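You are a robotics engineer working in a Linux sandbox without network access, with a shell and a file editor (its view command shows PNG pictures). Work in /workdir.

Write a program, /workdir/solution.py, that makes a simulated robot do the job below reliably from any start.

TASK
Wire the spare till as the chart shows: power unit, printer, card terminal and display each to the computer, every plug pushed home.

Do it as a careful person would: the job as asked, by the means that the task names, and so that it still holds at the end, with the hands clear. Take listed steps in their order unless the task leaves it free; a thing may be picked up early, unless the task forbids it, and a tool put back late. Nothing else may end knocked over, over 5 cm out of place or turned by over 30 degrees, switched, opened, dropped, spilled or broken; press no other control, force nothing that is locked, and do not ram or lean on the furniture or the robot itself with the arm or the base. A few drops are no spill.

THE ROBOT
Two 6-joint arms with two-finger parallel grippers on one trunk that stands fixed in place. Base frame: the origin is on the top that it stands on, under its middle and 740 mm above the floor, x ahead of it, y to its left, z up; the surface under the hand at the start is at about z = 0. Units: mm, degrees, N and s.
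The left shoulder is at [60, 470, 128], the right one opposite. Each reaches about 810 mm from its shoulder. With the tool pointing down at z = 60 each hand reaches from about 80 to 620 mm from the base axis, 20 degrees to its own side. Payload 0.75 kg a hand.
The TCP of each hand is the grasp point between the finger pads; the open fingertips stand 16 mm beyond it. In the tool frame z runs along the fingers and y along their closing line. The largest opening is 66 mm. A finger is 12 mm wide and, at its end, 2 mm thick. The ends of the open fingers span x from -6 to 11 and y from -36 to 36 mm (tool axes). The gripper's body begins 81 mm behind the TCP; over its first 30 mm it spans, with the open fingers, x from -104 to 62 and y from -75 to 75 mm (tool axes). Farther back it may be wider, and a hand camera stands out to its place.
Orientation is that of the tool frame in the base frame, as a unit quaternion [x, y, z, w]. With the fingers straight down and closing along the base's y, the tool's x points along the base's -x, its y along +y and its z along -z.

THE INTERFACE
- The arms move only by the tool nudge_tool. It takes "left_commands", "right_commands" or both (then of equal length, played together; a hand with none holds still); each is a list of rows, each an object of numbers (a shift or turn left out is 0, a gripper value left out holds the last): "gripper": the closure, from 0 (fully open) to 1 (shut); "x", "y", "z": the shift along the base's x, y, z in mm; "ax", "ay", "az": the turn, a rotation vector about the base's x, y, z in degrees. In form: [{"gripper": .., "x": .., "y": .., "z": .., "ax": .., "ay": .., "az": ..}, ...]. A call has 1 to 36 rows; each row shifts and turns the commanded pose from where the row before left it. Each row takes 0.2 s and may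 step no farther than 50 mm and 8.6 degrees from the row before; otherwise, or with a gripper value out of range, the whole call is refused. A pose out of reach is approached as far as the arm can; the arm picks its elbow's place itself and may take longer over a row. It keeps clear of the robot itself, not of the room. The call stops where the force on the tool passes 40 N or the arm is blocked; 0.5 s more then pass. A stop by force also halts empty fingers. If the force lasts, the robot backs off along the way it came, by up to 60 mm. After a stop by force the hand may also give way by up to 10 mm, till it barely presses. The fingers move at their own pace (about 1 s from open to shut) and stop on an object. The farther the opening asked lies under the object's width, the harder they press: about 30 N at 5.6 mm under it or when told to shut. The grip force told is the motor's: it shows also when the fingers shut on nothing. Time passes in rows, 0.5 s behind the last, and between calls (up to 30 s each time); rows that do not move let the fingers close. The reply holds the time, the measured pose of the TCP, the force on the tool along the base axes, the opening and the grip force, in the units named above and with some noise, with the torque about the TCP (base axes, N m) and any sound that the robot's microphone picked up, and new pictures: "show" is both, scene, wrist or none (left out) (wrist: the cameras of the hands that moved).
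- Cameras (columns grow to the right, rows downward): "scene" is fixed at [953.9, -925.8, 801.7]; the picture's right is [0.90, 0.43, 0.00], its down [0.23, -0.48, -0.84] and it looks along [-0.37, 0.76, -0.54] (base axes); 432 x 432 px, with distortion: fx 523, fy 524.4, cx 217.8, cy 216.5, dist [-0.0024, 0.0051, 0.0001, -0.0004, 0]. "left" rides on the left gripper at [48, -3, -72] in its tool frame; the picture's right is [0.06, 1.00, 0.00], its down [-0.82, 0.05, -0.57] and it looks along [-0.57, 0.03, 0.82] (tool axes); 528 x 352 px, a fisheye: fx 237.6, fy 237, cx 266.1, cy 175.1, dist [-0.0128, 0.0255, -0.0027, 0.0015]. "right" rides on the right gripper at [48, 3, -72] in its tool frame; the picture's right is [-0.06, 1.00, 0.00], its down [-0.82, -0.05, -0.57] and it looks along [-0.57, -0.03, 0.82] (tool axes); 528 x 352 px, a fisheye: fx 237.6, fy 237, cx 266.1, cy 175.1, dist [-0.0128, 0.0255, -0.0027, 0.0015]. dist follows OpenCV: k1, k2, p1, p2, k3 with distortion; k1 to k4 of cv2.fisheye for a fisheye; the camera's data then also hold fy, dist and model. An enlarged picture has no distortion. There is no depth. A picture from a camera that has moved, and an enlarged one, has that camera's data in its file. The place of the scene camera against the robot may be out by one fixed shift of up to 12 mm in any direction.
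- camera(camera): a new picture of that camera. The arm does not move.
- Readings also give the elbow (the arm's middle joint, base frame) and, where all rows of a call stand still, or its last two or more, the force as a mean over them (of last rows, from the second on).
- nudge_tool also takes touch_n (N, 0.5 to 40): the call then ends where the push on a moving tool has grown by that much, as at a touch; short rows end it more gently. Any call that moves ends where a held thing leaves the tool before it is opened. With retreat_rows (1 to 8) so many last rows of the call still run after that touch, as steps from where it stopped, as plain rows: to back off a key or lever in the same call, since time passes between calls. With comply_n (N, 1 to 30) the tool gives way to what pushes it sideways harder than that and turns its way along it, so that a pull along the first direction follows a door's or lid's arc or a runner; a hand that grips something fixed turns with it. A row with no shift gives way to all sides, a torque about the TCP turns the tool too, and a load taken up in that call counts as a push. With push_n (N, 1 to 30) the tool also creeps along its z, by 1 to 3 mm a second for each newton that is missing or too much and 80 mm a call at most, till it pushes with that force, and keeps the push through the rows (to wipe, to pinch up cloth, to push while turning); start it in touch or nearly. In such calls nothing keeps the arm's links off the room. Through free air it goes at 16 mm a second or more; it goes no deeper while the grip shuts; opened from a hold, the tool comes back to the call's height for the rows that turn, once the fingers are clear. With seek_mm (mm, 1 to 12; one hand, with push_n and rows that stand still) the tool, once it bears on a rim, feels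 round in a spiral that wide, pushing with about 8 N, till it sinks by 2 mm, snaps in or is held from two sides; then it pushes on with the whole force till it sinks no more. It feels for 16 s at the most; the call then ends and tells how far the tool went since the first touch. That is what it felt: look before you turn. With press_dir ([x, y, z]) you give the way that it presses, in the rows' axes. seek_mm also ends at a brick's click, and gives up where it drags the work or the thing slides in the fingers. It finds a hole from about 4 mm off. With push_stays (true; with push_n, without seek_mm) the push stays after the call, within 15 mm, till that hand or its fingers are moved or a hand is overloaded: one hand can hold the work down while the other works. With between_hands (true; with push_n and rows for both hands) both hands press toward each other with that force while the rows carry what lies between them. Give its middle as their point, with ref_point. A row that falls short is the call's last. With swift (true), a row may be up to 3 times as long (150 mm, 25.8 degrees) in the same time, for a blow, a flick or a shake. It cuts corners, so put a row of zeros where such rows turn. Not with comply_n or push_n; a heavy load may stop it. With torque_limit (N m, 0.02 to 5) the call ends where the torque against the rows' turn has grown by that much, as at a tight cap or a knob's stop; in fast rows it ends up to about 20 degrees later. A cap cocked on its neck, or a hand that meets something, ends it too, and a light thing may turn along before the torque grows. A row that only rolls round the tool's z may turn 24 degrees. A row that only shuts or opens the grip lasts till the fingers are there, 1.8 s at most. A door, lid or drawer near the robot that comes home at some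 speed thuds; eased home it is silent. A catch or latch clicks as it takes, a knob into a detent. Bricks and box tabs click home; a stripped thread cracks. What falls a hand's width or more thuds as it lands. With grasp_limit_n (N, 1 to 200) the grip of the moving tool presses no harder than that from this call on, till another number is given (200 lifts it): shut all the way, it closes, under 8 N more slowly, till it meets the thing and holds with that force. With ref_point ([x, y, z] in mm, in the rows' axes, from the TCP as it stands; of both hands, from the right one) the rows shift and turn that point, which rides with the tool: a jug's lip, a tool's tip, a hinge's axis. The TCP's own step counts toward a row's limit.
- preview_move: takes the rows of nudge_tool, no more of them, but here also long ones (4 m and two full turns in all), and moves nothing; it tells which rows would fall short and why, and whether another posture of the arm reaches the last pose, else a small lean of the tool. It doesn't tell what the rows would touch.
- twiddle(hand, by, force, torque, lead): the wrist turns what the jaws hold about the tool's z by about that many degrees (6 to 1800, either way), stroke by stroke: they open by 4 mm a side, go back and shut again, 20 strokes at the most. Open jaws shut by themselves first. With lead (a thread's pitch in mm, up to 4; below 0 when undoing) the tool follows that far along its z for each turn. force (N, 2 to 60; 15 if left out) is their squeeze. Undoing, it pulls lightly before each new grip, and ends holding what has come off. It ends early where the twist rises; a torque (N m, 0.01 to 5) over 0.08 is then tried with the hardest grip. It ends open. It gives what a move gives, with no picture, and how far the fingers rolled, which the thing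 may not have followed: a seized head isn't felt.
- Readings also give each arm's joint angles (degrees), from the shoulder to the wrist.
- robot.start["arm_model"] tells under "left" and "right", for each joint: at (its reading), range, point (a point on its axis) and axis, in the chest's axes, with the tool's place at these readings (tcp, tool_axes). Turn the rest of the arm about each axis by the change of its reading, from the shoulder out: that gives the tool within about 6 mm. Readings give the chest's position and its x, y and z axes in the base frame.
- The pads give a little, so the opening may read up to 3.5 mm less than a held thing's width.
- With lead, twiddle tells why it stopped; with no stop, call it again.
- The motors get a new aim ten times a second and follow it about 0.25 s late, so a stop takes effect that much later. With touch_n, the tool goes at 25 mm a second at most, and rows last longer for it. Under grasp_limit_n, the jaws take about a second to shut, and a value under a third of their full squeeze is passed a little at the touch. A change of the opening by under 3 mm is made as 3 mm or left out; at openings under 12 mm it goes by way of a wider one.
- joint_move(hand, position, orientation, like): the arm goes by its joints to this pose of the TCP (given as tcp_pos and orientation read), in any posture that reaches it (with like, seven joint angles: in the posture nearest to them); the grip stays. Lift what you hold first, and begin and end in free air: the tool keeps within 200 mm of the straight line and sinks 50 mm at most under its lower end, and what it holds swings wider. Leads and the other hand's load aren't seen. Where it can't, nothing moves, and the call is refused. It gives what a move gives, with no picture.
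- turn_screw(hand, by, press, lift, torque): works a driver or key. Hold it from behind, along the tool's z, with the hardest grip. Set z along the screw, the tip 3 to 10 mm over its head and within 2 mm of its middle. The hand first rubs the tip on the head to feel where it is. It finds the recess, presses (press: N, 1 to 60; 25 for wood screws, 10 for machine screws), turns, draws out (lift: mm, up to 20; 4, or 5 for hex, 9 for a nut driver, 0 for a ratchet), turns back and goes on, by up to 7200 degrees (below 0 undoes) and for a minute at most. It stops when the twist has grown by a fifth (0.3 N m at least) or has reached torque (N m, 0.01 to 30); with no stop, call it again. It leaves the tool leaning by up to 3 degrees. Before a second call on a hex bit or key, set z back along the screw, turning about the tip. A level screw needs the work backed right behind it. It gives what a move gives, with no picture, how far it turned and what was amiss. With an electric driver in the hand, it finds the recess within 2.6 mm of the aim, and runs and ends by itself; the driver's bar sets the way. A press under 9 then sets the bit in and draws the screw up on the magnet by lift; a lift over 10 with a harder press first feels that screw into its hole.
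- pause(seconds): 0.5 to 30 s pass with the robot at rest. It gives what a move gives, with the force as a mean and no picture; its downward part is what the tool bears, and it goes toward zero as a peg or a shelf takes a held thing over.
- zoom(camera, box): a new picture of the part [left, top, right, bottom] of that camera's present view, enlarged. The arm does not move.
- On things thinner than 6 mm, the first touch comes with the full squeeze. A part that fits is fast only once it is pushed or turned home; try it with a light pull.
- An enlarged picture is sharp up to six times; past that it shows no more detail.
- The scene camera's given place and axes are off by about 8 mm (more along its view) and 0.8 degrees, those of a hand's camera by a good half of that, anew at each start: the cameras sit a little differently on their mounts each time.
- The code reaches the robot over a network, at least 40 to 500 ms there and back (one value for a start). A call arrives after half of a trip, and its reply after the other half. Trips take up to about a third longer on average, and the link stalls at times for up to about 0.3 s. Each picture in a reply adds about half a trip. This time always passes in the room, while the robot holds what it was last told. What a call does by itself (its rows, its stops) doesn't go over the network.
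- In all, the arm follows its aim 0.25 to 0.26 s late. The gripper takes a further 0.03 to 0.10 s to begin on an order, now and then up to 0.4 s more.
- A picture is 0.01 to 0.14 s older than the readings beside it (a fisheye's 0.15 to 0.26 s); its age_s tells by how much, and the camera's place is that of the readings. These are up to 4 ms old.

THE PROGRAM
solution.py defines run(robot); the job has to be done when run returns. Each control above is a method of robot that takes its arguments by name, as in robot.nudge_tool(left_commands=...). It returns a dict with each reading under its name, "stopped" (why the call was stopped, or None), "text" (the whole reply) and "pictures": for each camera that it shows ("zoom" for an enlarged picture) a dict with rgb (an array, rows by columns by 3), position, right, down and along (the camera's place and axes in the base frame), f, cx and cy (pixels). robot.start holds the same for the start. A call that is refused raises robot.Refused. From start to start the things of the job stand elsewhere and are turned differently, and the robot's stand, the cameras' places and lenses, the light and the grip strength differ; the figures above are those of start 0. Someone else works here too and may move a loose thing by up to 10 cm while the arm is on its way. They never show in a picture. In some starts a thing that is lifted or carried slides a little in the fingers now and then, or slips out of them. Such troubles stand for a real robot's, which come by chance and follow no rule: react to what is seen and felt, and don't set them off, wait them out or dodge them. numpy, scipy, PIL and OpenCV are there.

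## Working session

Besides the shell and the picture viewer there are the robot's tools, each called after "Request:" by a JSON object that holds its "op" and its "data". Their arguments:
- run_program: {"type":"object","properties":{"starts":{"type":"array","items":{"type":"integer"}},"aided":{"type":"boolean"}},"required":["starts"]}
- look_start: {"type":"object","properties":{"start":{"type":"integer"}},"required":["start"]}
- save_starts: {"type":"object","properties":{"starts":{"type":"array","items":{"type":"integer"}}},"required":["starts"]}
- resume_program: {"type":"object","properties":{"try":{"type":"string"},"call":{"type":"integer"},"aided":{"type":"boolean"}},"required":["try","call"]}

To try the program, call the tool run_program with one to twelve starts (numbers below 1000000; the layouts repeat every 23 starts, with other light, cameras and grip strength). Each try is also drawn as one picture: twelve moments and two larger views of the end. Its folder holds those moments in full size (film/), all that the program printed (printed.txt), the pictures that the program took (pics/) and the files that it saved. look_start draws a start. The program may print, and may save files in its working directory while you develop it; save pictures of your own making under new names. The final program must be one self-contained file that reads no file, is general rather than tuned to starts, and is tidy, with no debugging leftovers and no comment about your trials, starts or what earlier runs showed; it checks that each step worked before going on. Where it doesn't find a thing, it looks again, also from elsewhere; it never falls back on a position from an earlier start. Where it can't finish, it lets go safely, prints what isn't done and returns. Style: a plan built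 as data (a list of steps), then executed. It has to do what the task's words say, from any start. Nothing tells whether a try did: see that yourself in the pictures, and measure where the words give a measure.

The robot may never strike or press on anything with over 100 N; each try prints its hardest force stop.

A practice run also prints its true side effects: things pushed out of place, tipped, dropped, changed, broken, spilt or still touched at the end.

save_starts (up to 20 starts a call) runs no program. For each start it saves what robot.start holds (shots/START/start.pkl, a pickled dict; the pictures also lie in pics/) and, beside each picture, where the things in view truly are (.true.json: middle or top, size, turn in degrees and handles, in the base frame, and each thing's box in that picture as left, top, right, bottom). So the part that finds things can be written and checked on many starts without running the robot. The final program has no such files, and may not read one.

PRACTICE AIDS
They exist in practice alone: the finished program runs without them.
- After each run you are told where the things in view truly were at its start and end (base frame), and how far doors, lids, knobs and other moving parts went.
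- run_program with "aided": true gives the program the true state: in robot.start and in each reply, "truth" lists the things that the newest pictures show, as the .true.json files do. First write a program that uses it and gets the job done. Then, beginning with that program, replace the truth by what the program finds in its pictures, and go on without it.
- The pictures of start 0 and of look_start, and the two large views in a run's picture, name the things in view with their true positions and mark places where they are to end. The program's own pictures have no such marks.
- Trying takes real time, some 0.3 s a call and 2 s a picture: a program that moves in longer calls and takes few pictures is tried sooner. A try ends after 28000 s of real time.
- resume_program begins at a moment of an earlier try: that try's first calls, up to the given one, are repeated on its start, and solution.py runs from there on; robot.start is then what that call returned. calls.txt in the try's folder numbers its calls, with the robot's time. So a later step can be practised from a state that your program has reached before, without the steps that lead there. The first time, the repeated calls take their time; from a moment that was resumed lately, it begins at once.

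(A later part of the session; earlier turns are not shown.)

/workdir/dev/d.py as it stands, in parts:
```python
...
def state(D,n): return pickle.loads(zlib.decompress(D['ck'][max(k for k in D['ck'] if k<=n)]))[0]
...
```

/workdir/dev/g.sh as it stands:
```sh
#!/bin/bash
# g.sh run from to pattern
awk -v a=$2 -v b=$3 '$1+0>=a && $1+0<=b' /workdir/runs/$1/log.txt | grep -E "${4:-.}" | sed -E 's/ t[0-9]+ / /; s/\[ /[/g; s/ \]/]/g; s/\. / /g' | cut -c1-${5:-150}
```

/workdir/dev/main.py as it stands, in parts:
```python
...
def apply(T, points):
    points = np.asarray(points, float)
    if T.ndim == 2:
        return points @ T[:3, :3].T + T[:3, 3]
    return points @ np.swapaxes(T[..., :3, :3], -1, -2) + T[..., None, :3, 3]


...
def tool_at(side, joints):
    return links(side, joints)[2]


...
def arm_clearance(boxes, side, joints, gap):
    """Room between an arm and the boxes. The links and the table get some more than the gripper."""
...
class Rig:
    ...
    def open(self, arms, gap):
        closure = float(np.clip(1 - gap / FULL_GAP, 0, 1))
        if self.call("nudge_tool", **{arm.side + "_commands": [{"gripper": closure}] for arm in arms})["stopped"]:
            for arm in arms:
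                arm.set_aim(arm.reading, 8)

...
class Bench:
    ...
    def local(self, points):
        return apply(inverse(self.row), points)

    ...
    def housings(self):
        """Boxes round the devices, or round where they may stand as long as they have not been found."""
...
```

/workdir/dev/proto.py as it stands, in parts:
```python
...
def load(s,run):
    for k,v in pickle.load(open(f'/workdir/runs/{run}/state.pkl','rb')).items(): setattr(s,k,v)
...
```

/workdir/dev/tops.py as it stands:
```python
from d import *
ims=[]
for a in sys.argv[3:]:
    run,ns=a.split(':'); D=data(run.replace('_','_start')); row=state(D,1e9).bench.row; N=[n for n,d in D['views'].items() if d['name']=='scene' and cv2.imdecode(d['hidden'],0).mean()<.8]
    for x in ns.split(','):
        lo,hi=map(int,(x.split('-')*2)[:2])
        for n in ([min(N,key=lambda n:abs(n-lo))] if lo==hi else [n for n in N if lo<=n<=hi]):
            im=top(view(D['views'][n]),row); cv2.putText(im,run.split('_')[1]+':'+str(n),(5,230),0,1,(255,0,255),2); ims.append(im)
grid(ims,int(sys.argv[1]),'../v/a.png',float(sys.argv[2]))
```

```bash
cd /workdir/dev; ./g.sh 071_start299 630 930 'HAUL|cord|pinched|PRINT|survey|PICK|PUT|PLUG|LOOK|!|plugfit' 190; python tops.py 2 1.0 071_299:630-900
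```

```text
637 survey yellow ([490 196 237.] [526 152 236.]) (689 738 1317 1237)
637 PICK left yellow [526 152 236.] [-11 0 8 0 0.]
642 plugfit ([526 152.5 5.4 -0.5 0.6 -124.5] 0.89 0.89)
644 plugfit ([526.1 152.7 5.8 -0.7 1.4 -124.5] 0.90 0.90)
652 plugfit ([524.7 154.1 31.6 -1 1.9 -125.] 0.90 0.66)
652 PLUG left (yellow computer)
657 plugfit ([482.8 26.5 35.4 -0.9 6.3 179.9] 0.92 0.67)
660 plugfit ([474.7 27.4 32.1 -0.2 4.3 179.9] 0.89 0.64)
663 plugfit ([470.6 25.8 37.1 0.2 3.3 179.6] 0.93 0.68)
669 ! snap
685 survey yellow ([481 190 157.]) (710 753 1044 1227)
685 PICK left yellow [481 190 157.] [-9 0 0 0 0.]
691 plugfit ([481.7 189.2 7.1 0.3 2.5 157.7] 0.87 0.87)
693 plugfit ([481.6 189.4 6.8 0.3 1.7 157.6] 0.95 0.95)
698 ! stopped in row 2 (left hand): the force on the tool passed its limit at 40 N (the readings are from after the stop); the commanded pose is now the measured one
698 PRINT Setback in trying to connect the card terminal: stopped in row 2 (left hand): the force on the tool passed its limit at 40 N (the readings are from after the stop); the commanded p
713 survey yellow ([481 190 157.]) (710 743 1037 1235)
713 LOOK [610.3 359.6 0.]
717 survey yellow () (710 743 1037 2010)
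717 LOOK [460 50 2.]
720 survey yellow ([481 190 157.]) (710 943 1874 2010)
720 PICK left yellow [481 190 157.] [-9 0 0 0 0.]
725 plugfit ([481.4 189.2 6.4 -0.6 -0.1 157.4] 0.84 0.84)
727 plugfit ([481.7 189.3 6.7 0.3 2 157.5] 0.89 0.89)
731 ! stopped in row 2 (left hand): the force on the tool passed its limit at 40 N (the readings are from after the stop); the commanded pose is now the measured one
731 PRINT Setback in trying to connect the card terminal: stopped in row 2 (left hand): the force on the tool passed its limit at 40 N (the readings are from after the stop); the commanded p
737 HAUL left yellow 0.33 0.33 [666.6 99.3] [0 -90 12.] to TUG False
742 cord [2 0 0.] 0.89
751 pinched 2.20 [-1.3 -6.2 2.] [-6.5 2.1 5.9]
768 survey yellow ([434 228 156.]) (712 745 994 1232)
768 HAUL left yellow 0.31 0.31 [558.4 209.7] [0 -90 0.] to TUG False
774 cord [2 0 0.] 0.69
783 pinched 1.90 [-0.5 1 0.9] [-4.6 1.7 10.9]
800 survey yellow ([432 229 149.]) (711 748 968 1231)
800 HAUL left yellow 0.34 0.34 [585 201.8] [0 -90 0.] to TUG False
805 cord [-2 -4 0.] 0.63
814 pinched 0.00 [-0.1 1.1 4.] [-1 0.5 0.1]
824 pinched 0.00 [1.4 -1.3 2.6] [-5.3 2.6 0.5]
834 pinched 0.00 [-5 -5.2 1.] [-2.6 -0.4 11.8]
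835 PRINT Setback in trying to connect the card terminal: the fingers did not get the cord alone
840 HAUL left yellow 0.34 0.34 [549 213.] [0 -90 0.] to TUG False
846 cord [-3.2 -11.8 6.] 0.66
855 pinched 2.20 [-0.2 0 1.] [-1.8 0.7 14.2]
872 survey yellow ([438 227 145.]) (710 747 1011 1234)
872 HAUL left yellow 0.17 0.17 [560.7 217.2] [0 -90 0.] to TUG False
877 cord [-4 -4 0.] 0.71
886 pinched 2.20 [-0.1 0.6 1.2] [-6.2 4 12.2]
903 survey yellow ([439 226 142.]) (710 748 1016 1237)
903 PICK left yellow [439 226 142.] [-9 0 -20 10 27.]
909 plugfit ([438.9 225.8 6.9 0 0.7 142.2] 0.81 0.73)
911 plugfit ([438.6 226 6.7 0.2 0.7 142.1] 0.83 0.76)
915 plugfit ([436.6 227.7 43.6 8.4 -0.1 168.3] 0.99 0.65)
915 PLUG left (yellow card terminal)
920 plugfit ([482.1 179.7 38.9 -0.3 -4 179.6] 0.88 0.58)
923 plugfit ([475.9 180.3 30.9 -0.3 -2.1 179.5] 0.88 0.57)
926 plugfit ([470.7 182 34.6 -0.1 -1.7 179.9] 0.99 0.65)
```

View /workdir/v/a.png

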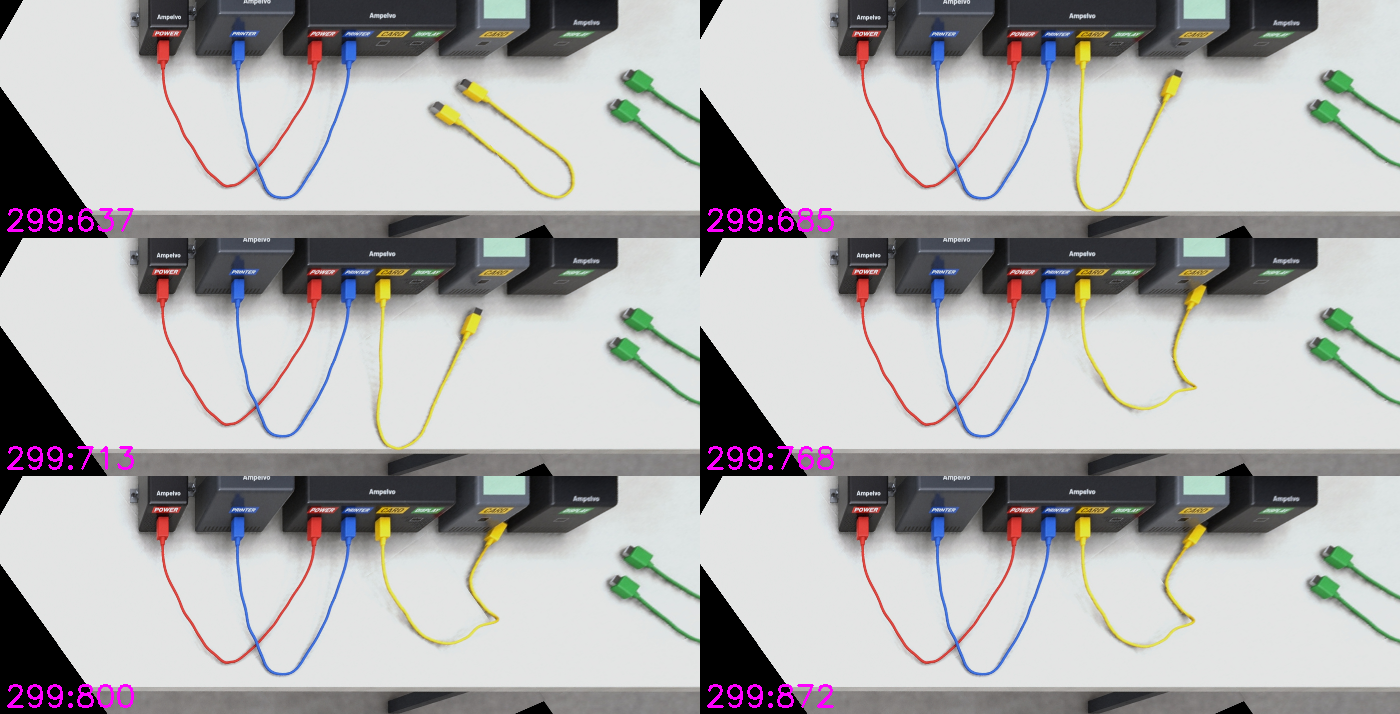

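```bash
cd /workdir/dev && cat > t13.py <<'E'
from d import *
run=sys.argv[1]; side=sys.argv[2]
W=pickle.load(open(f'/workdir/runs/{run}/wr.pkl','rb')); D=dict(ck=pickle.load(open(f'/workdir/runs/{run}/ck.pkl','rb')))
np.set_printoptions(precision=1)
for rng in sys.argv[3:]:
  lo,hi=map(int,rng.split('-')); arm=[a for a in state(D,lo).rig.arms if a.side==side][0]
  for n,c,st,A in W:
    if lo<=n<=hi:
        r,aim,f,mv,_=A[side]; T=tool_at(side,r+arm.offsets); print(n,c[:5],mv,'tip',apply(T,[3.5,0,16]),'aim',apply(tool_at(side,aim+arm.offsets),[3.5,0,16]),'lag',r-aim,'F',f[:3],(st or '')[:70])
  print(r)
E
python t13.py 071_start299 left 686-702 721-735
```

```text
686 nudge True tip [265.7 678.4 262.7] aim [264.7 677.8 267.3] lag [-0.   1.  -0.1 -0.1  0.3 -0.1] F [3.1 2.6 3.1] 
687 nudge True tip [510.3 341.1 112.9] aim [492.8 183.1  75.6] lag [ 17.4 -12.   12.5  -0.   -0.7 -36.9] F [-5.5  2.  -0.6] 
688 nudge True tip [487.8 185.4  65.5] aim [492.8 183.1  75.6] lag [-0.1  0.1  1.8  0.1 -0.9 -0.3] F [-6.3  3.4 -0.6] 
689 nudge True tip [491.6 188.3  42.8] aim [492.5 187.7  47.3] lag [ 0.1  0.5 -0.1 -0.2  0.2  0. ] F [ 0.5 -0.7  2.1] 
690 nudge True tip [491.5 189.2  42.3] aim [493.2 188.6  47. ] lag [-0.1  0.5  0.   0.   0.3 -0.2] F [-0.1 -1.2  0.7] 
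692 nudge True tip [491.9 187.1  18.5] aim [491.5 185.5  22.4] lag [ 0.1  0.8 -0.7  0.1  0.7  0.4] F [0.5 0.3 3. ] 
694 nudge True tip [493.  186.6   6.9] aim [491.6 185.5   7.2] lag [ 0.2  0.4 -0.7 -0.   0.7  0.4] F [ 3.5 -1.5  9.7] 
695 nudge True tip [493.6 186.5   7. ] aim [491.2 185.1   7.8] lag [ 0.2  0.5 -0.8  0.2  0.6 -0.1] F [14.  -7.9 13.9] 
696 nudge True tip [495.5 186.1   9. ] aim [490.4 185.4   5. ] lag [ 0.3 -0.2 -0.5  0.1 -0.2 -0.3] F [ 22.3 -11.5  16.2] 
697 nudge True tip [498.6 186.5  11.4] aim [490.1 186.6   2.8] lag [ 0.5 -0.5 -0.8  0.1 -0.5 -1.2] F [ 30.1 -17.3  17.4] 
698 nudge True tip [498.6 187.4  12.3] aim [489.7 188.1   0.3] lag [ 0.5 -0.4 -1.8 -0.1  0.8 -1.2] F [-4.6  4.  -0.8] stopped in row 2 (left hand): the force on the tool passed its limit a
699 nudge True tip [498.2 188.   12.3] aim [498.6 187.4  12.3] lag [-0.   0.  -0.   0.1  0.2 -0.1] F [-2.7  1.8 -1.2] 
700 nudge True tip [498.6 187.9  40. ] aim [500.4 186.7  53.9] lag [ 0.   1.2  0.5 -0.1 -0.6  0.3] F [ 1.9 -0.3 -4.4] 
701 nudge True tip [498.3 188.2  65.2] aim [501.2 186.3  68.6] lag [ 0.  -0.4  1.3 -0.  -0.6 -0.1] F [ 0.6 -0.4 -2.7] 
702 nudge True tip [365.6 630.3 223. ] aim [269.7 679.2 251.7] lag [-18.5  10.7  -6.1   1.5  -1.8  35.4] F [5.9 2.7 2.3] 
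[26.  -1.1 89.6  2.4 94.9 33. ]
721 nudge True tip [533.4 180.9  87.4] aim [534.9 181.6  95.6] lag [-0.2  0.9 -0.2  0.1  0.2 -0.1] F [-6.7  3.9 -1.1] 
722 nudge True tip [485.6 191.6  52.4] aim [486.3 190.   70.2] lag [ 0.   2.4 -0.7  0.2  0.5 -0.4] F [ 9.3 -6.   0.1] 
723 nudge True tip [489.9 187.9  45.1] aim [488.6 186.4  48.6] lag [ 0.1  0.8 -0.7  0.2  0.6 -0. ] F [ 2.6 -1.1  1.3] 
724 nudge True tip [489.9 187.7  44.8] aim [488.8 187.7  48.7] lag [-0.1  0.9 -0.8  0.3  0.6 -0.3] F [0.8 0.  2.1] 
726 nudge True tip [489.2 185.9  18.9] aim [488.9 186.   20.9] lag [-0.1  0.5 -0.5  0.2  0.4 -0. ] F [ 0.3 -0.3  2.3] 
728 nudge True tip [492.9 185.4   8. ] aim [489.8 187.5   5.7] lag [-0.   0.5 -1.3  0.1  0.7 -0.4] F [ 6.1 -3.8 11.3] 
729 nudge True tip [495.6 184.4   9.8] aim [490.1 186.   11.5] lag [ 0.1  1.  -1.5  0.2  0.2 -0.7] F [ 17.1 -10.9  11.1] 
730 nudge True tip [497.5 184.4  11.8] aim [488.1 186.9   6.6] lag [ 0.3  0.5 -1.9  0.2  0.2 -1.1] F [ 20.5 -12.2  14.8] 
731 nudge True tip [497.8 185.6  11.9] aim [485.6 189.    2.3] lag [ 0.5  0.1 -2.  -0.1 -0.2 -1.4] F [-1.8  2.3 -0.1] stopped in row 2 (left hand): the force on the tool passed its limit a
732 nudge True tip [498.2 185.5  11.8] aim [497.8 185.6  11.9] lag [ 0.   0.   0.  -0.  -0.1 -0.1] F [ 4.1 -1.9  0.9] 
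733 nudge True tip [499.3 184.2  49. ] aim [499.8 183.8  62.1] lag [-0.   1.5 -0.2  0.1 -0.1  0.3] F [ 0.8 -0.8 -4.1] 
734 nudge True tip [498.3 182.6  66.2] aim [500.9 182.4  75.6] lag [-0.2  0.8  0.4  0.2 -0.1 -0.6] F [ 1.9 -0.6 -3.3] 
735 nudge True tip [362.5 628.5 218.9] aim [267.3 675.8 252.8] lag [-18.1  10.3  -4.4   1.   -3.7  36. ] F [5.3 2.  0.2] 
[26.5 -2.6 92.1  1.4 92.7 33.9]
```

```bash
cd /workdir/dev && ./g.sh 071_start274 100 520 'HAUL|cord|pinched|PRINT|survey|PICK|PUT|PLUG|!' 230; ./g.sh 071_start302 40 120 'chart|PRINT|!' 230
```

```text
135 survey red ([538 198 244.]) (673 868 0 961)
135 survey blue ([649 43 249.] [604 59 249.]) (673 868 0 961)
135 survey yellow () (673 868 0 961)
135 survey green ([612 -62 91.] [660 -62 91.]) (673 868 0 961)
143 survey green ([612 -62 91.] [660 -62 91.]) (673 868 0 964)
143 HAUL right green 1.39 0.08 [640 -290.] [7.2 -90 0.] to [490 -211 270.] False
148 cord [-22.6 2.8 6.] 0.94
156 pinched 3.00 [-0.9 -1.9 -0.3] [-8.3 -3.7 -0.4]
173 survey green ([549 -206 266.]) (673 867 0 423)
176 survey green ([549 -206 266.]) (1284 1320 0 568)
176 HAUL left green 0.76 0.24 [501.9 19.4] [-34.2 -90 0.] to [534 449 270.] True
181 cord [0 0 0.] 0.75
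189 pinched 3.00 [0.3 0 1.3] [-3.5 4 0.8]
192 ! stopped in row 13 (left hand): the held thing left the tool; the commanded pose is now the measured one
192 PRINT Setback in trying to clear the green lead away: stopped in row 13 (left hand): the held thing left the tool; the commanded pose is now the measured one
204 survey green ([558 258 302.] [577 272 301.]) (582 868 0 613)
208 survey green ([558 258 302.] [577 272 301.]) (582 868 439 613)
214 survey green ([558 258 302.] [577 272 301.]) (1054 868 439 1309)
217 survey green ([558 258 302.] [577 272 301.]) (1645 868 439 2434)
217 HAUL left green 0.76 0.21 [431.9 458.5] [0.7 90 12.] to [519 469 285.] True
222 cord [2 0 0.] 0.74
231 pinched 3.30 [-1.2 2 0.3] [-2.1 0 11.4]
247 survey yellow () (646 869 0 714)
251 survey yellow () (1333 1875 0 714)
254 survey yellow () (2011 2857 0 714)
257 survey yellow () (2695 3833 0 714)
262 survey yellow ([503 -33 86.]) (2695 3833 757 714)
262 HAUL right yellow 1.99 0.20 [452.6 -254.2] [17.3 90 -24.] to [490 -211 255.] False
267 cord [0 0 0.] 0.94
276 pinched 3.00 [1.1 0.2 -1.6] [1.6 0.7 9.3]
292 survey yellow () (646 868 387 718)
296 survey yellow ([503 -207 245.] [460 -211 247.]) (646 868 1206 718)
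296 HAUL left yellow 1.01 0.20 [568.1 6.9] [-15.5 90 -24.] to [459 509 315.] True
303 cord [-16 0 0.] 0.88
312 pinched 2.20 [1.9 1.2 -0.5] [-0.1 0.3 4.6]
328 survey blue ([649 43 249.] [603 59 249.]) (646 869 858 714)
328 HAUL left blue 0.73 0.73 [639.7 171.7] [0 -90 24.] to TUG False
333 cord [-20.4 -7.7 15.] 0.67
339 pinched 0.00 [-0.9 1.1 2.7] [4.5 -1.6 0.1]
349 pinched 2.20 [0.8 -0.7 0.7] [-10.9 4 6.5]
365 survey blue ([645 45 276.]) (629 739 853 712)
365 HAUL left blue 1.38 0.09 [643.5 284.8] [-4.9 90 -12.] to [490 189 90.] False
370 cord [-18.6 -2.5 6.] 0.91
379 pinched 3.00 [-4.2 -4.5 -0.] [-15.1 4.7 10.9]
396 survey blue ([541 189 76.]) (656 377 853 713)
399 survey blue ([541 189 76.]) (656 491 853 713)
399 HAUL right blue 0.75 0.26 [484.5 -36.] [37.9 90 0.] to [535 -351 90.] True
404 cord [-2 2 0.] 0.84
413 pinched 3.00 [0.7 -0.1 3.] [-6.9 -7.6 -0.5]
417 ! stopped in row 35 (right hand): the held thing left the tool; the commanded pose is now the measured one
417 PRINT Setback in trying to clear the blue lead away: stopped in row 35 (right hand): the held thing left the tool; the commanded pose is now the measured one
430 survey blue ([574 -341 84.]) (705 698 854 717)
430 HAUL right blue 0.77 0.25 [560.4 -580.] [30.9 90 0.] to [535 -351 105.] True
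435 cord [-17.6 3 12.] 0.90
441 pinched 0.00 [0.5 0.9 3.9] [2.7 -1.9 3.8]
451 pinched 0.00 [0.9 7.1 2.9] [-9.8 3.6 11.8]
461 pinched 0.00 [0.9 6.2 3.1] [-6.9 2.9 11.2]
462 PRINT Setback in trying to clear the blue lead away: the fingers did not get the cord alone
475 survey blue ([572 -333 89.]) (707 691 853 712)
479 survey blue ([572 -333 89.]) (707 918 853 712)
479 HAUL right blue 0.45 0.45 [573.8 -378.8] [0 -90 0.] to TUG False
484 cord [-20.9 3 15.] 0.49
489 pinched 0.00 [-0.2 -0.7 8.4] [-2.4 -0.6 0.8]
499 pinched 2.60 [2.3 -0.6 -0.9] [0.6 0.8 8.2]
515 survey blue ([570 -267 94.]) (703 635 853 711)
515 HAUL right blue 0.70 0.18 [617.6 -502.9] [4 -90 0.] to [535 -351 105.] True
520 cord [-23.5 1.1 9.] 0.88
49 == STEP 1 stand the chart clear of the arms
56 chartfit [177.9 -191.6 -2 0.1 -0 -13.3] 0.65
56 chart [175 -190.9 0 0 0 -13.3]
62 ! stopped in row 6 (left hand): the held thing left the tool; the commanded pose is now the measured one
68 PRINT Setback in trying to stand the chart clear of the arms: stopped in row 6 (left hand): the held thing left the tool; the commanded pose is now the measured one
73 chartfit [173.3 -195 -2.2 0.1 -0 -13.2] 0.67
73 chart [170.4 -194.3 0 0 0 -13.2]
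91 chartfit [123.6 16.7 -1.2 0 0 -0.9] 0.35
91 chart [120.6 16.8 0 0 0 -0.9]
```

```bash
cd /workdir/dev && cat > t14.py <<'E'
from d import *
run=sys.argv[1]; side=sys.argv[2]
W=pickle.load(open(f'/workdir/runs/{run}/wr.pkl','rb')); D=dict(ck=pickle.load(open(f'/workdir/runs/{run}/ck.pkl','rb')))
np.set_printoptions(precision=1)
for rng in sys.argv[3:]:
  lo,hi=map(int,rng.split('-')); F=state(D,lo); arm=[a for a in F.rig.arms if a.side==side][0]; b=F.bench
  for n,c,st,A in W:
    if lo<=n<=hi:
        r,aim,f,mv,_=A[side]; T=tool_at(side,r+arm.offsets); R=T[:3,:3]; ft,tt=f[:3]@R,f[3:]@R
        p=1000*np.cross(ft,tt)/(ft@ft); q=p+ft*(-104-p[0])/ft[0]
        print(n,'F',ft,'T',tt,'contact tool',q,'row',b.local(apply(T,q)),'room',[round(float(arm_clearance([bx],side,r+arm.offsets,29)),1) for bx in b.housings()])
print(b.along, b.row[:3,3])
E
python t14.py 071_start299 left 692-698 726-731; ./g.sh 071_start274 0 700 'cal|matched|row |mount' 200 | cut -c1-200 | head -30; python raw.py 071_274 3 600 135-135
```

```text
692 F [ 0.3 -0.5 -3. ] T [ 0.1 -0.1  0. ] contact tool [-104.    68.7  623.3] row [ -66.8  165.2 -588.5] room [39.2, 90.3, 90.3, 90.3, 90.3, 21.5, 52.6, 14.6]
694 F [ 3.9  0.1 -9.7] T [ 0.1 -1.8  0. ] contact tool [-104.    -5.9 -193.4] row [-37.4 233.2 215.7] room [29.7, 79.1, 79.1, 79.1, 79.1, 18.1, 48.4, 10.8]
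695 F [ 16.1   2.1 -13.7] T [ 0.1 -2.9  0.1] contact tool [-104.    -8.8  -91.6] row [-35.8 235.4 113.6] room [29.9, 79.4, 79.4, 79.4, 79.4, 18.4, 48.2, 10.7]
696 F [ 25.4   2.5 -15.5] T [ 0.2 -4.2 -0.1] contact tool [-104.    -3.4 -101.1] row [-37.7 230.5 123.3] room [31.9, 80.8, 80.8, 80.8, 80.8, 20.2, 48.4, 10.5]
697 F [ 35.    5.8 -15.7] T [ 0.5 -5.3 -0.2] contact tool [-104.    -7.5 -103.8] row [-36.  234.4 126.1] room [35.2, 82.3, 82.3, 82.3, 82.3, 23.2, 48.5, 10.2]
698 F [-5.7 -2.2  0.5] T [-0.1  0.2 -0. ] contact tool [-104.   -44.   -21.3] row [-20.8 266.6  44.1] room [36.4, 83.1, 83.1, 83.1, 83.1, 23.6, 49.4, 9.8]
726 F [ 0.4  0.2 -2.3] T [ 0.1 -0.2  0. ] contact tool [-104.   -52.3  190.2] row [ -21.4  274.8 -155.9] room [38.6, 91.1, 91.1, 91.1, 91.1, 18.5, 50.5, 12.3]
728 F [  7.2   1.3 -11.2] T [ 0.2 -2.2 -0. ] contact tool [-104.    -6.9 -139.4] row [-37.6 232.9 162.2] room [30.2, 80.3, 80.3, 80.3, 80.3, 18.5, 49.0, 9.9]
729 F [ 20.3   3.9 -10.4] T [ 0.3 -3.3 -0.2] contact tool [-104.    -7.3 -105.5] row [-36.7 233.  127.8] room [31.9, 81.3, 81.3, 81.3, 81.3, 20.4, 48.7, 10.1]
730 F [ 24.2   4.1 -13.7] T [ 0.4 -4.2 -0.2] contact tool [-104.    -5.7 -112.1] row [-37.5 231.8 134.8] room [34.1, 82.6, 82.6, 82.6, 82.6, 22.2, 49.0, 9.9]
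731 F [-2.5 -1.5 -0. ] T [-0.1 -0.1 -0.1] contact tool [-104.   -89.1   -0.6] row [ -4.8 306.9  22.4] room [35.3, 82.6, 82.6, 82.6, 82.6, 23.0, 49.3, 9.7]
{Socket(colour='red', device='computer'): -78.0, Socket(colour='blue', device='computer'): -26.0, Socket(colour='yellow', device='computer'): 26.0, Socket(colour='green', device='computer'): 78.0, Socket(colour='red', device='power unit'): np.float64(-310.1588798667271), Socket(colour='blue', device='printer'): np.float64(-194.68239610785264), Socket(colour='yellow', device='card terminal'): np.float64(181.43158841417426), Socket(colour='green', device='display'): np.float64(300.3700403479101)} [430.7   0.2   0. ]
15 row None 0
18 row [418.7 39.4 0 0 0 0.3] 4
18 cal 0 [0 0 0 0 0 0 0 0 0 0 0 0 0 0 0 0 0 0.] [418.7 39.4 0.3] []
33 mount [-0.9 -1.4 6.5 0.2 0.2 -0.1]
39 matched 8 12
39 cal 8 [0 0 0 0 0 0 -0 0 0.1 -0.2 -0.5 1.2 0 0 0 0 0 0.] [425.1 49.7 -0.3] []
57 mount [0.6 2.7 0.6 -0.2 -0.2 -0.3]
66 matched 8 14
66 cal 16 [0 0 0 0 0 0 0.1 0 0.1 -0.2 -0.3 1.3 -0.4 0.1 -0 1.2 1 1.8] [424.9 50.8 -0.2] []
117 cal 18 [0 0 0 0 0 0 -0.1 -0 0.1 -0.1 -0.3 1.1 -0.5 0 -0 1.1 1.2 1.6] [424.4 49.6 0.] [-308.9 -195.4]
124 cal 20 [0 0 0 0 0 0 -0.1 -0 0.1 -0.1 -0.5 1.1 -0.6 0 -0 1.1 1.2 1.5] [424.8 48.9 0.1] [-308.5 -195.3 178.3 298.9]
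135 cal 20 [0 0 0 0 0 0 -0.1 -0 0.1 -0.1 -0.5 1.1 -0.6 0 -0 1.1 1.2 1.5] [424.8 48.9 0.1] [-308.5 -195.3 178.3 298.9]
165 cal 20 [0 0 0 0 0 0 -0.1 -0 0.1 -0.1 -0.5 1.1 -0.6 0 -0 1.1 1.2 1.5] [424.8 48.9 0.1] [-308.5 -195.3 178.3 298.9]
192 ! stopped in row 13 (left hand): the held thing left the tool; the commanded pose is now the measured one
192 PRINT Setback in trying to clear the green lead away: stopped in row 13 (left hand): the held thing left the tool; the commanded pose is now the measured one
196 cal 20 [0 0 0 0 0 0 -0.1 -0 0.1 -0.1 -0.5 1.1 -0.6 0 -0 1.1 1.2 1.5] [424.8 48.9 0.1] [-308.5 -195.3 178.3 298.9]
239 cal 20 [0 0 0 0 0 0 -0.1 -0 0.1 -0.1 -0.5 1.1 -0.6 0 -0 1.1 1.2 1.5] [424.8 48.9 0.1] [-308.5 -195.3 178.3 298.9]
284 cal 20 [0 0 0 0 0 0 -0.1 -0 0.1 -0.1 -0.5 1.1 -0.6 0 -0 1.1 1.2 1.5] [424.8 48.9 0.1] [-308.5 -195.3 178.3 298.9]
320 cal 20 [0 0 0 0 0 0 -0.1 -0 0.1 -0.1 -0.5 1.1 -0.6 0 -0 1.1 1.2 1.5] [424.8 48.9 0.1] [-308.5 -195.3 178.3 298.9]
357 cal 20 [0 0 0 0 0 0 -0.1 -0 0.1 -0.1 -0.5 1.1 -0.6 0 -0 1.1 1.2 1.5] [424.8 48.9 0.1] [-308.5 -195.3 178.3 298.9]
388 cal 20 [0 0 0 0 0 0 -0.1 -0 0.1 -0.1 -0.5 1.1 -0.6 0 -0 1.1 1.2 1.5] [424.8 48.9 0.1] [-308.5 -195.3 178.3 298.9]
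417 ! stopped in row 35 (right hand): the held thing left the tool; the commanded pose is now the measured one
417 PRINT Setback in trying to clear the blue lead away: stopped in row 35 (right hand): the held thing left the tool; the commanded pose is now the measured one
422 cal 20 [0 0 0 0 0 0 -0.1 -0 0.1 -0.1 -0.5 1.1 -0.6 0 -0 1.1 1.2 1.5] [424.8 48.9 0.1] [-308.5 -195.3 178.3 298.9]
467 cal 20 [0 0 0 0 0 0 -0.1 -0 0.1 -0.1 -0.5 1.1 -0.6 0 -0 1.1 1.2 1.5] [424.8 48.9 0.1] [-308.5 -195.3 178.3 298.9]
507 cal 20 [0 0 0 0 0 0 -0.1 -0 0.1 -0.1 -0.5 1.1 -0.6 0 -0 1.1 1.2 1.5] [424.8 48.9 0.1] [-308.5 -195.3 178.3 298.9]
537 cal 20 [0 0 0 0 0 0 -0.1 -0 0.1 -0.1 -0.5 1.1 -0.6 0 -0 1.1 1.2 1.5] [424.8 48.9 0.1] [-308.5 -195.3 178.3 298.9]
569 cal 20 [0 0 0 0 0 0 -0.1 -0 0.1 -0.1 -0.5 1.1 -0.6 0 -0 1.1 1.2 1.5] [424.8 48.9 0.1] [-308.5 -195.3 178.3 298.9]
604 cal 20 [0 0 0 0 0 0 -0.1 -0 0.1 -0.1 -0.5 1.1 -0.6 0 -0 1.1 1.2 1.5] [424.8 48.9 0.1] [-308.5 -195.3 178.3 298.9]
655 cal 24 [-0.1 1.2 0 -0 -0 0 -0.2 -0 0.1 -0.2 -0.6 1.2 -0.8 -0 0 1.2 1.5 1.4] [423.9 48.3 -0.2] [-308.5 -195.3 178.7 299.1]Traceback (most recent call last):
  File "/workdir/dev/raw.py", line 17, in <module>
    ims=[i for _,i in ims]; ims+=[ims[0]*0]*(-len(ims)%cols)
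                                  ~~~^^^
IndexError: list index out of range
```

View /workdir/runs/071_start274/film.png

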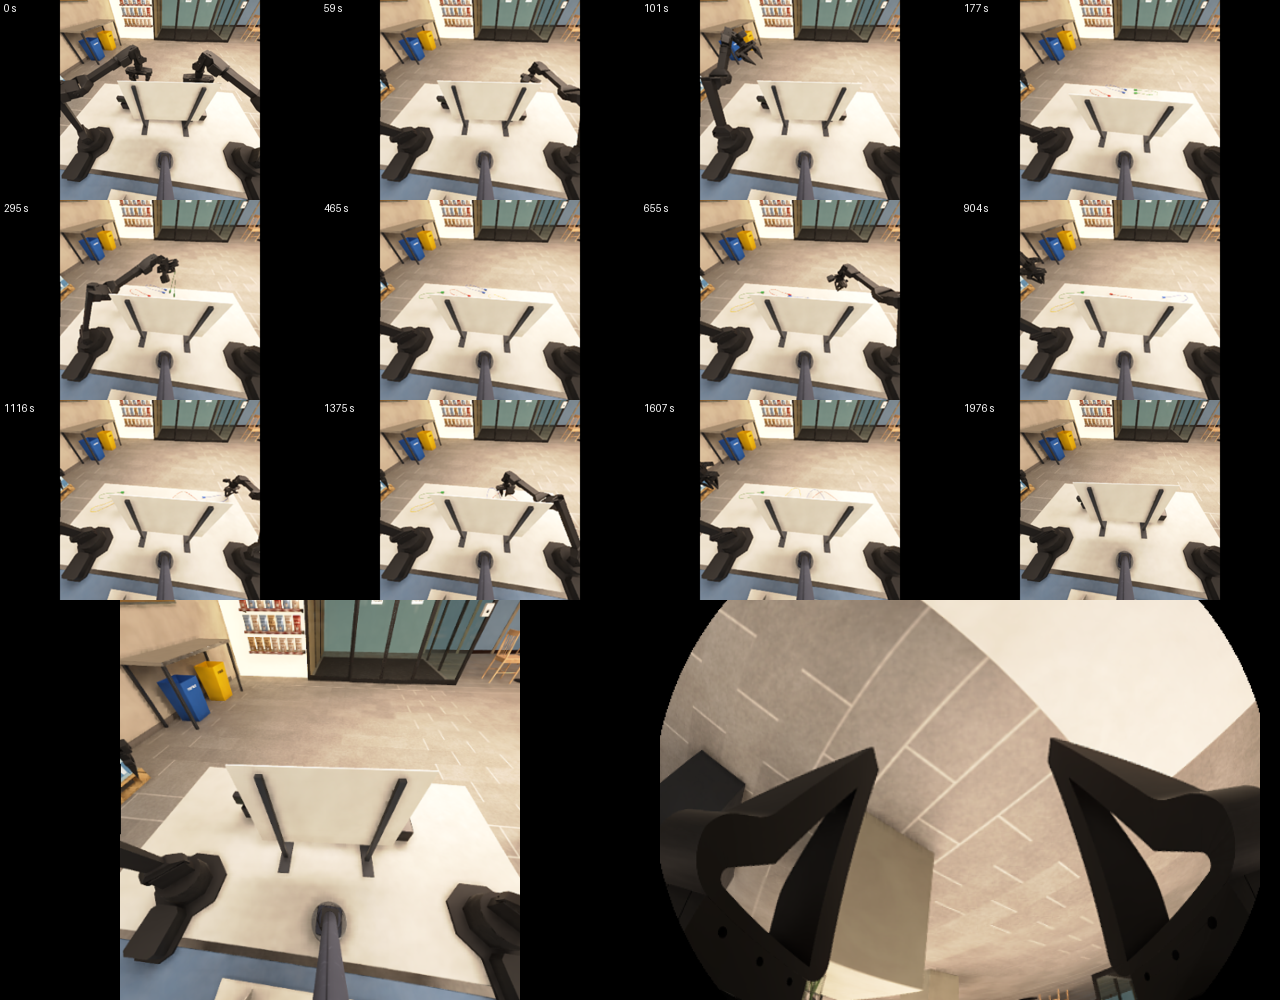

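```bash
cd /workdir/dev && cat > t15.py <<'E'
from d import *
for run in sorted(glob.glob('/workdir/runs/069*')+glob.glob('/workdir/runs/071*')):
    C=pickle.load(open(run+'/ck.pkl','rb'))
    for n in sorted(C):
        F,step,*_=pickle.loads(zlib.decompress(C[n]))
        if step>=3: break
    S=F.bench.sightings
    print(run[-3:],int(run[-3:])%23,F.rig.scene_pose[:3,3].round(),'labels',sum(s.arm is None for s in S),'rays',sum(not isinstance(s.mark,Socket) for s in S),'hand labels',sum(s.arm is not None and isinstance(s.mark,Socket) for s in S))
E
python t15.py; sed -n '/def calibrate_mount/,/def calibrate_arm/p' src/f_job.py
```

```text
259 6 [ 912. -715. 1124.] labels 8 rays 25 hand labels 14
260 7 [ 880. -533.  846.] labels 8 rays 22 hand labels 11
261 8 [855. 526. 672.] labels 8 rays 24 hand labels 11
263 10 [912. 540. 655.] labels 8 rays 29 hand labels 13
264 11 [1338. -744.  819.] labels 8 rays 18 hand labels 12
265 12 [ 751. -496.  853.] labels 8 rays 24 hand labels 16
266 13 [921. 499. 676.] labels 8 rays 27 hand labels 9
267 14 [887. 588. 683.] labels 8 rays 22 hand labels 12
268 15 [697. 396. 820.] labels 8 rays 35 hand labels 8
269 16 [851. 630. 572.] labels 8 rays 23 hand labels 12
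270 17 [1027.  438.  666.] labels 8 rays 19 hand labels 11
271 18 [ 945. -630.  635.] labels 8 rays 28 hand labels 9
272 19 [1269.  776. 1292.] labels 8 rays 27 hand labels 11
273 20 [ 561. -485. 1037.] labels 1 rays 30 hand labels 12
274 21 [-68.  11. 649.] labels 0 rays 0 hand labels 20
275 22 [ 959. -548.  659.] labels 8 rays 22 hand labels 13
299 0 [ 901. -508.  745.] labels 8 rays 25 hand labels 13
300 1 [  942. -1017.   690.] labels 8 rays 22 hand labels 11
301 2 [ 917. -587.  716.] labels 8 rays 27 hand labels 9
302 3 [924. 331. 820.] labels 8 rays 28 hand labels 8
303 4 [995. 357. 805.] labels 8 rays 22 hand labels 15
304 5 [977. 487. 608.] labels 8 rays 33 hand labels 11
305 6 [501. 622. 688.] labels 1 rays 31 hand labels 10
306 7 [1234. -780.  792.] labels 8 rays 22 hand labels 14
    def calibrate_mount(self, arm):
        shots = []
        for gap in (13, 36, FULL_GAP):
            self.rig.open([arm], gap)
            shots.append((self.rig.hand_view(arm, FINGER_BOX), arm.gap))
        arm.mount = fit_mount(arm.mount, shots)

    def calibrate_arm(self, arm, rays):
```

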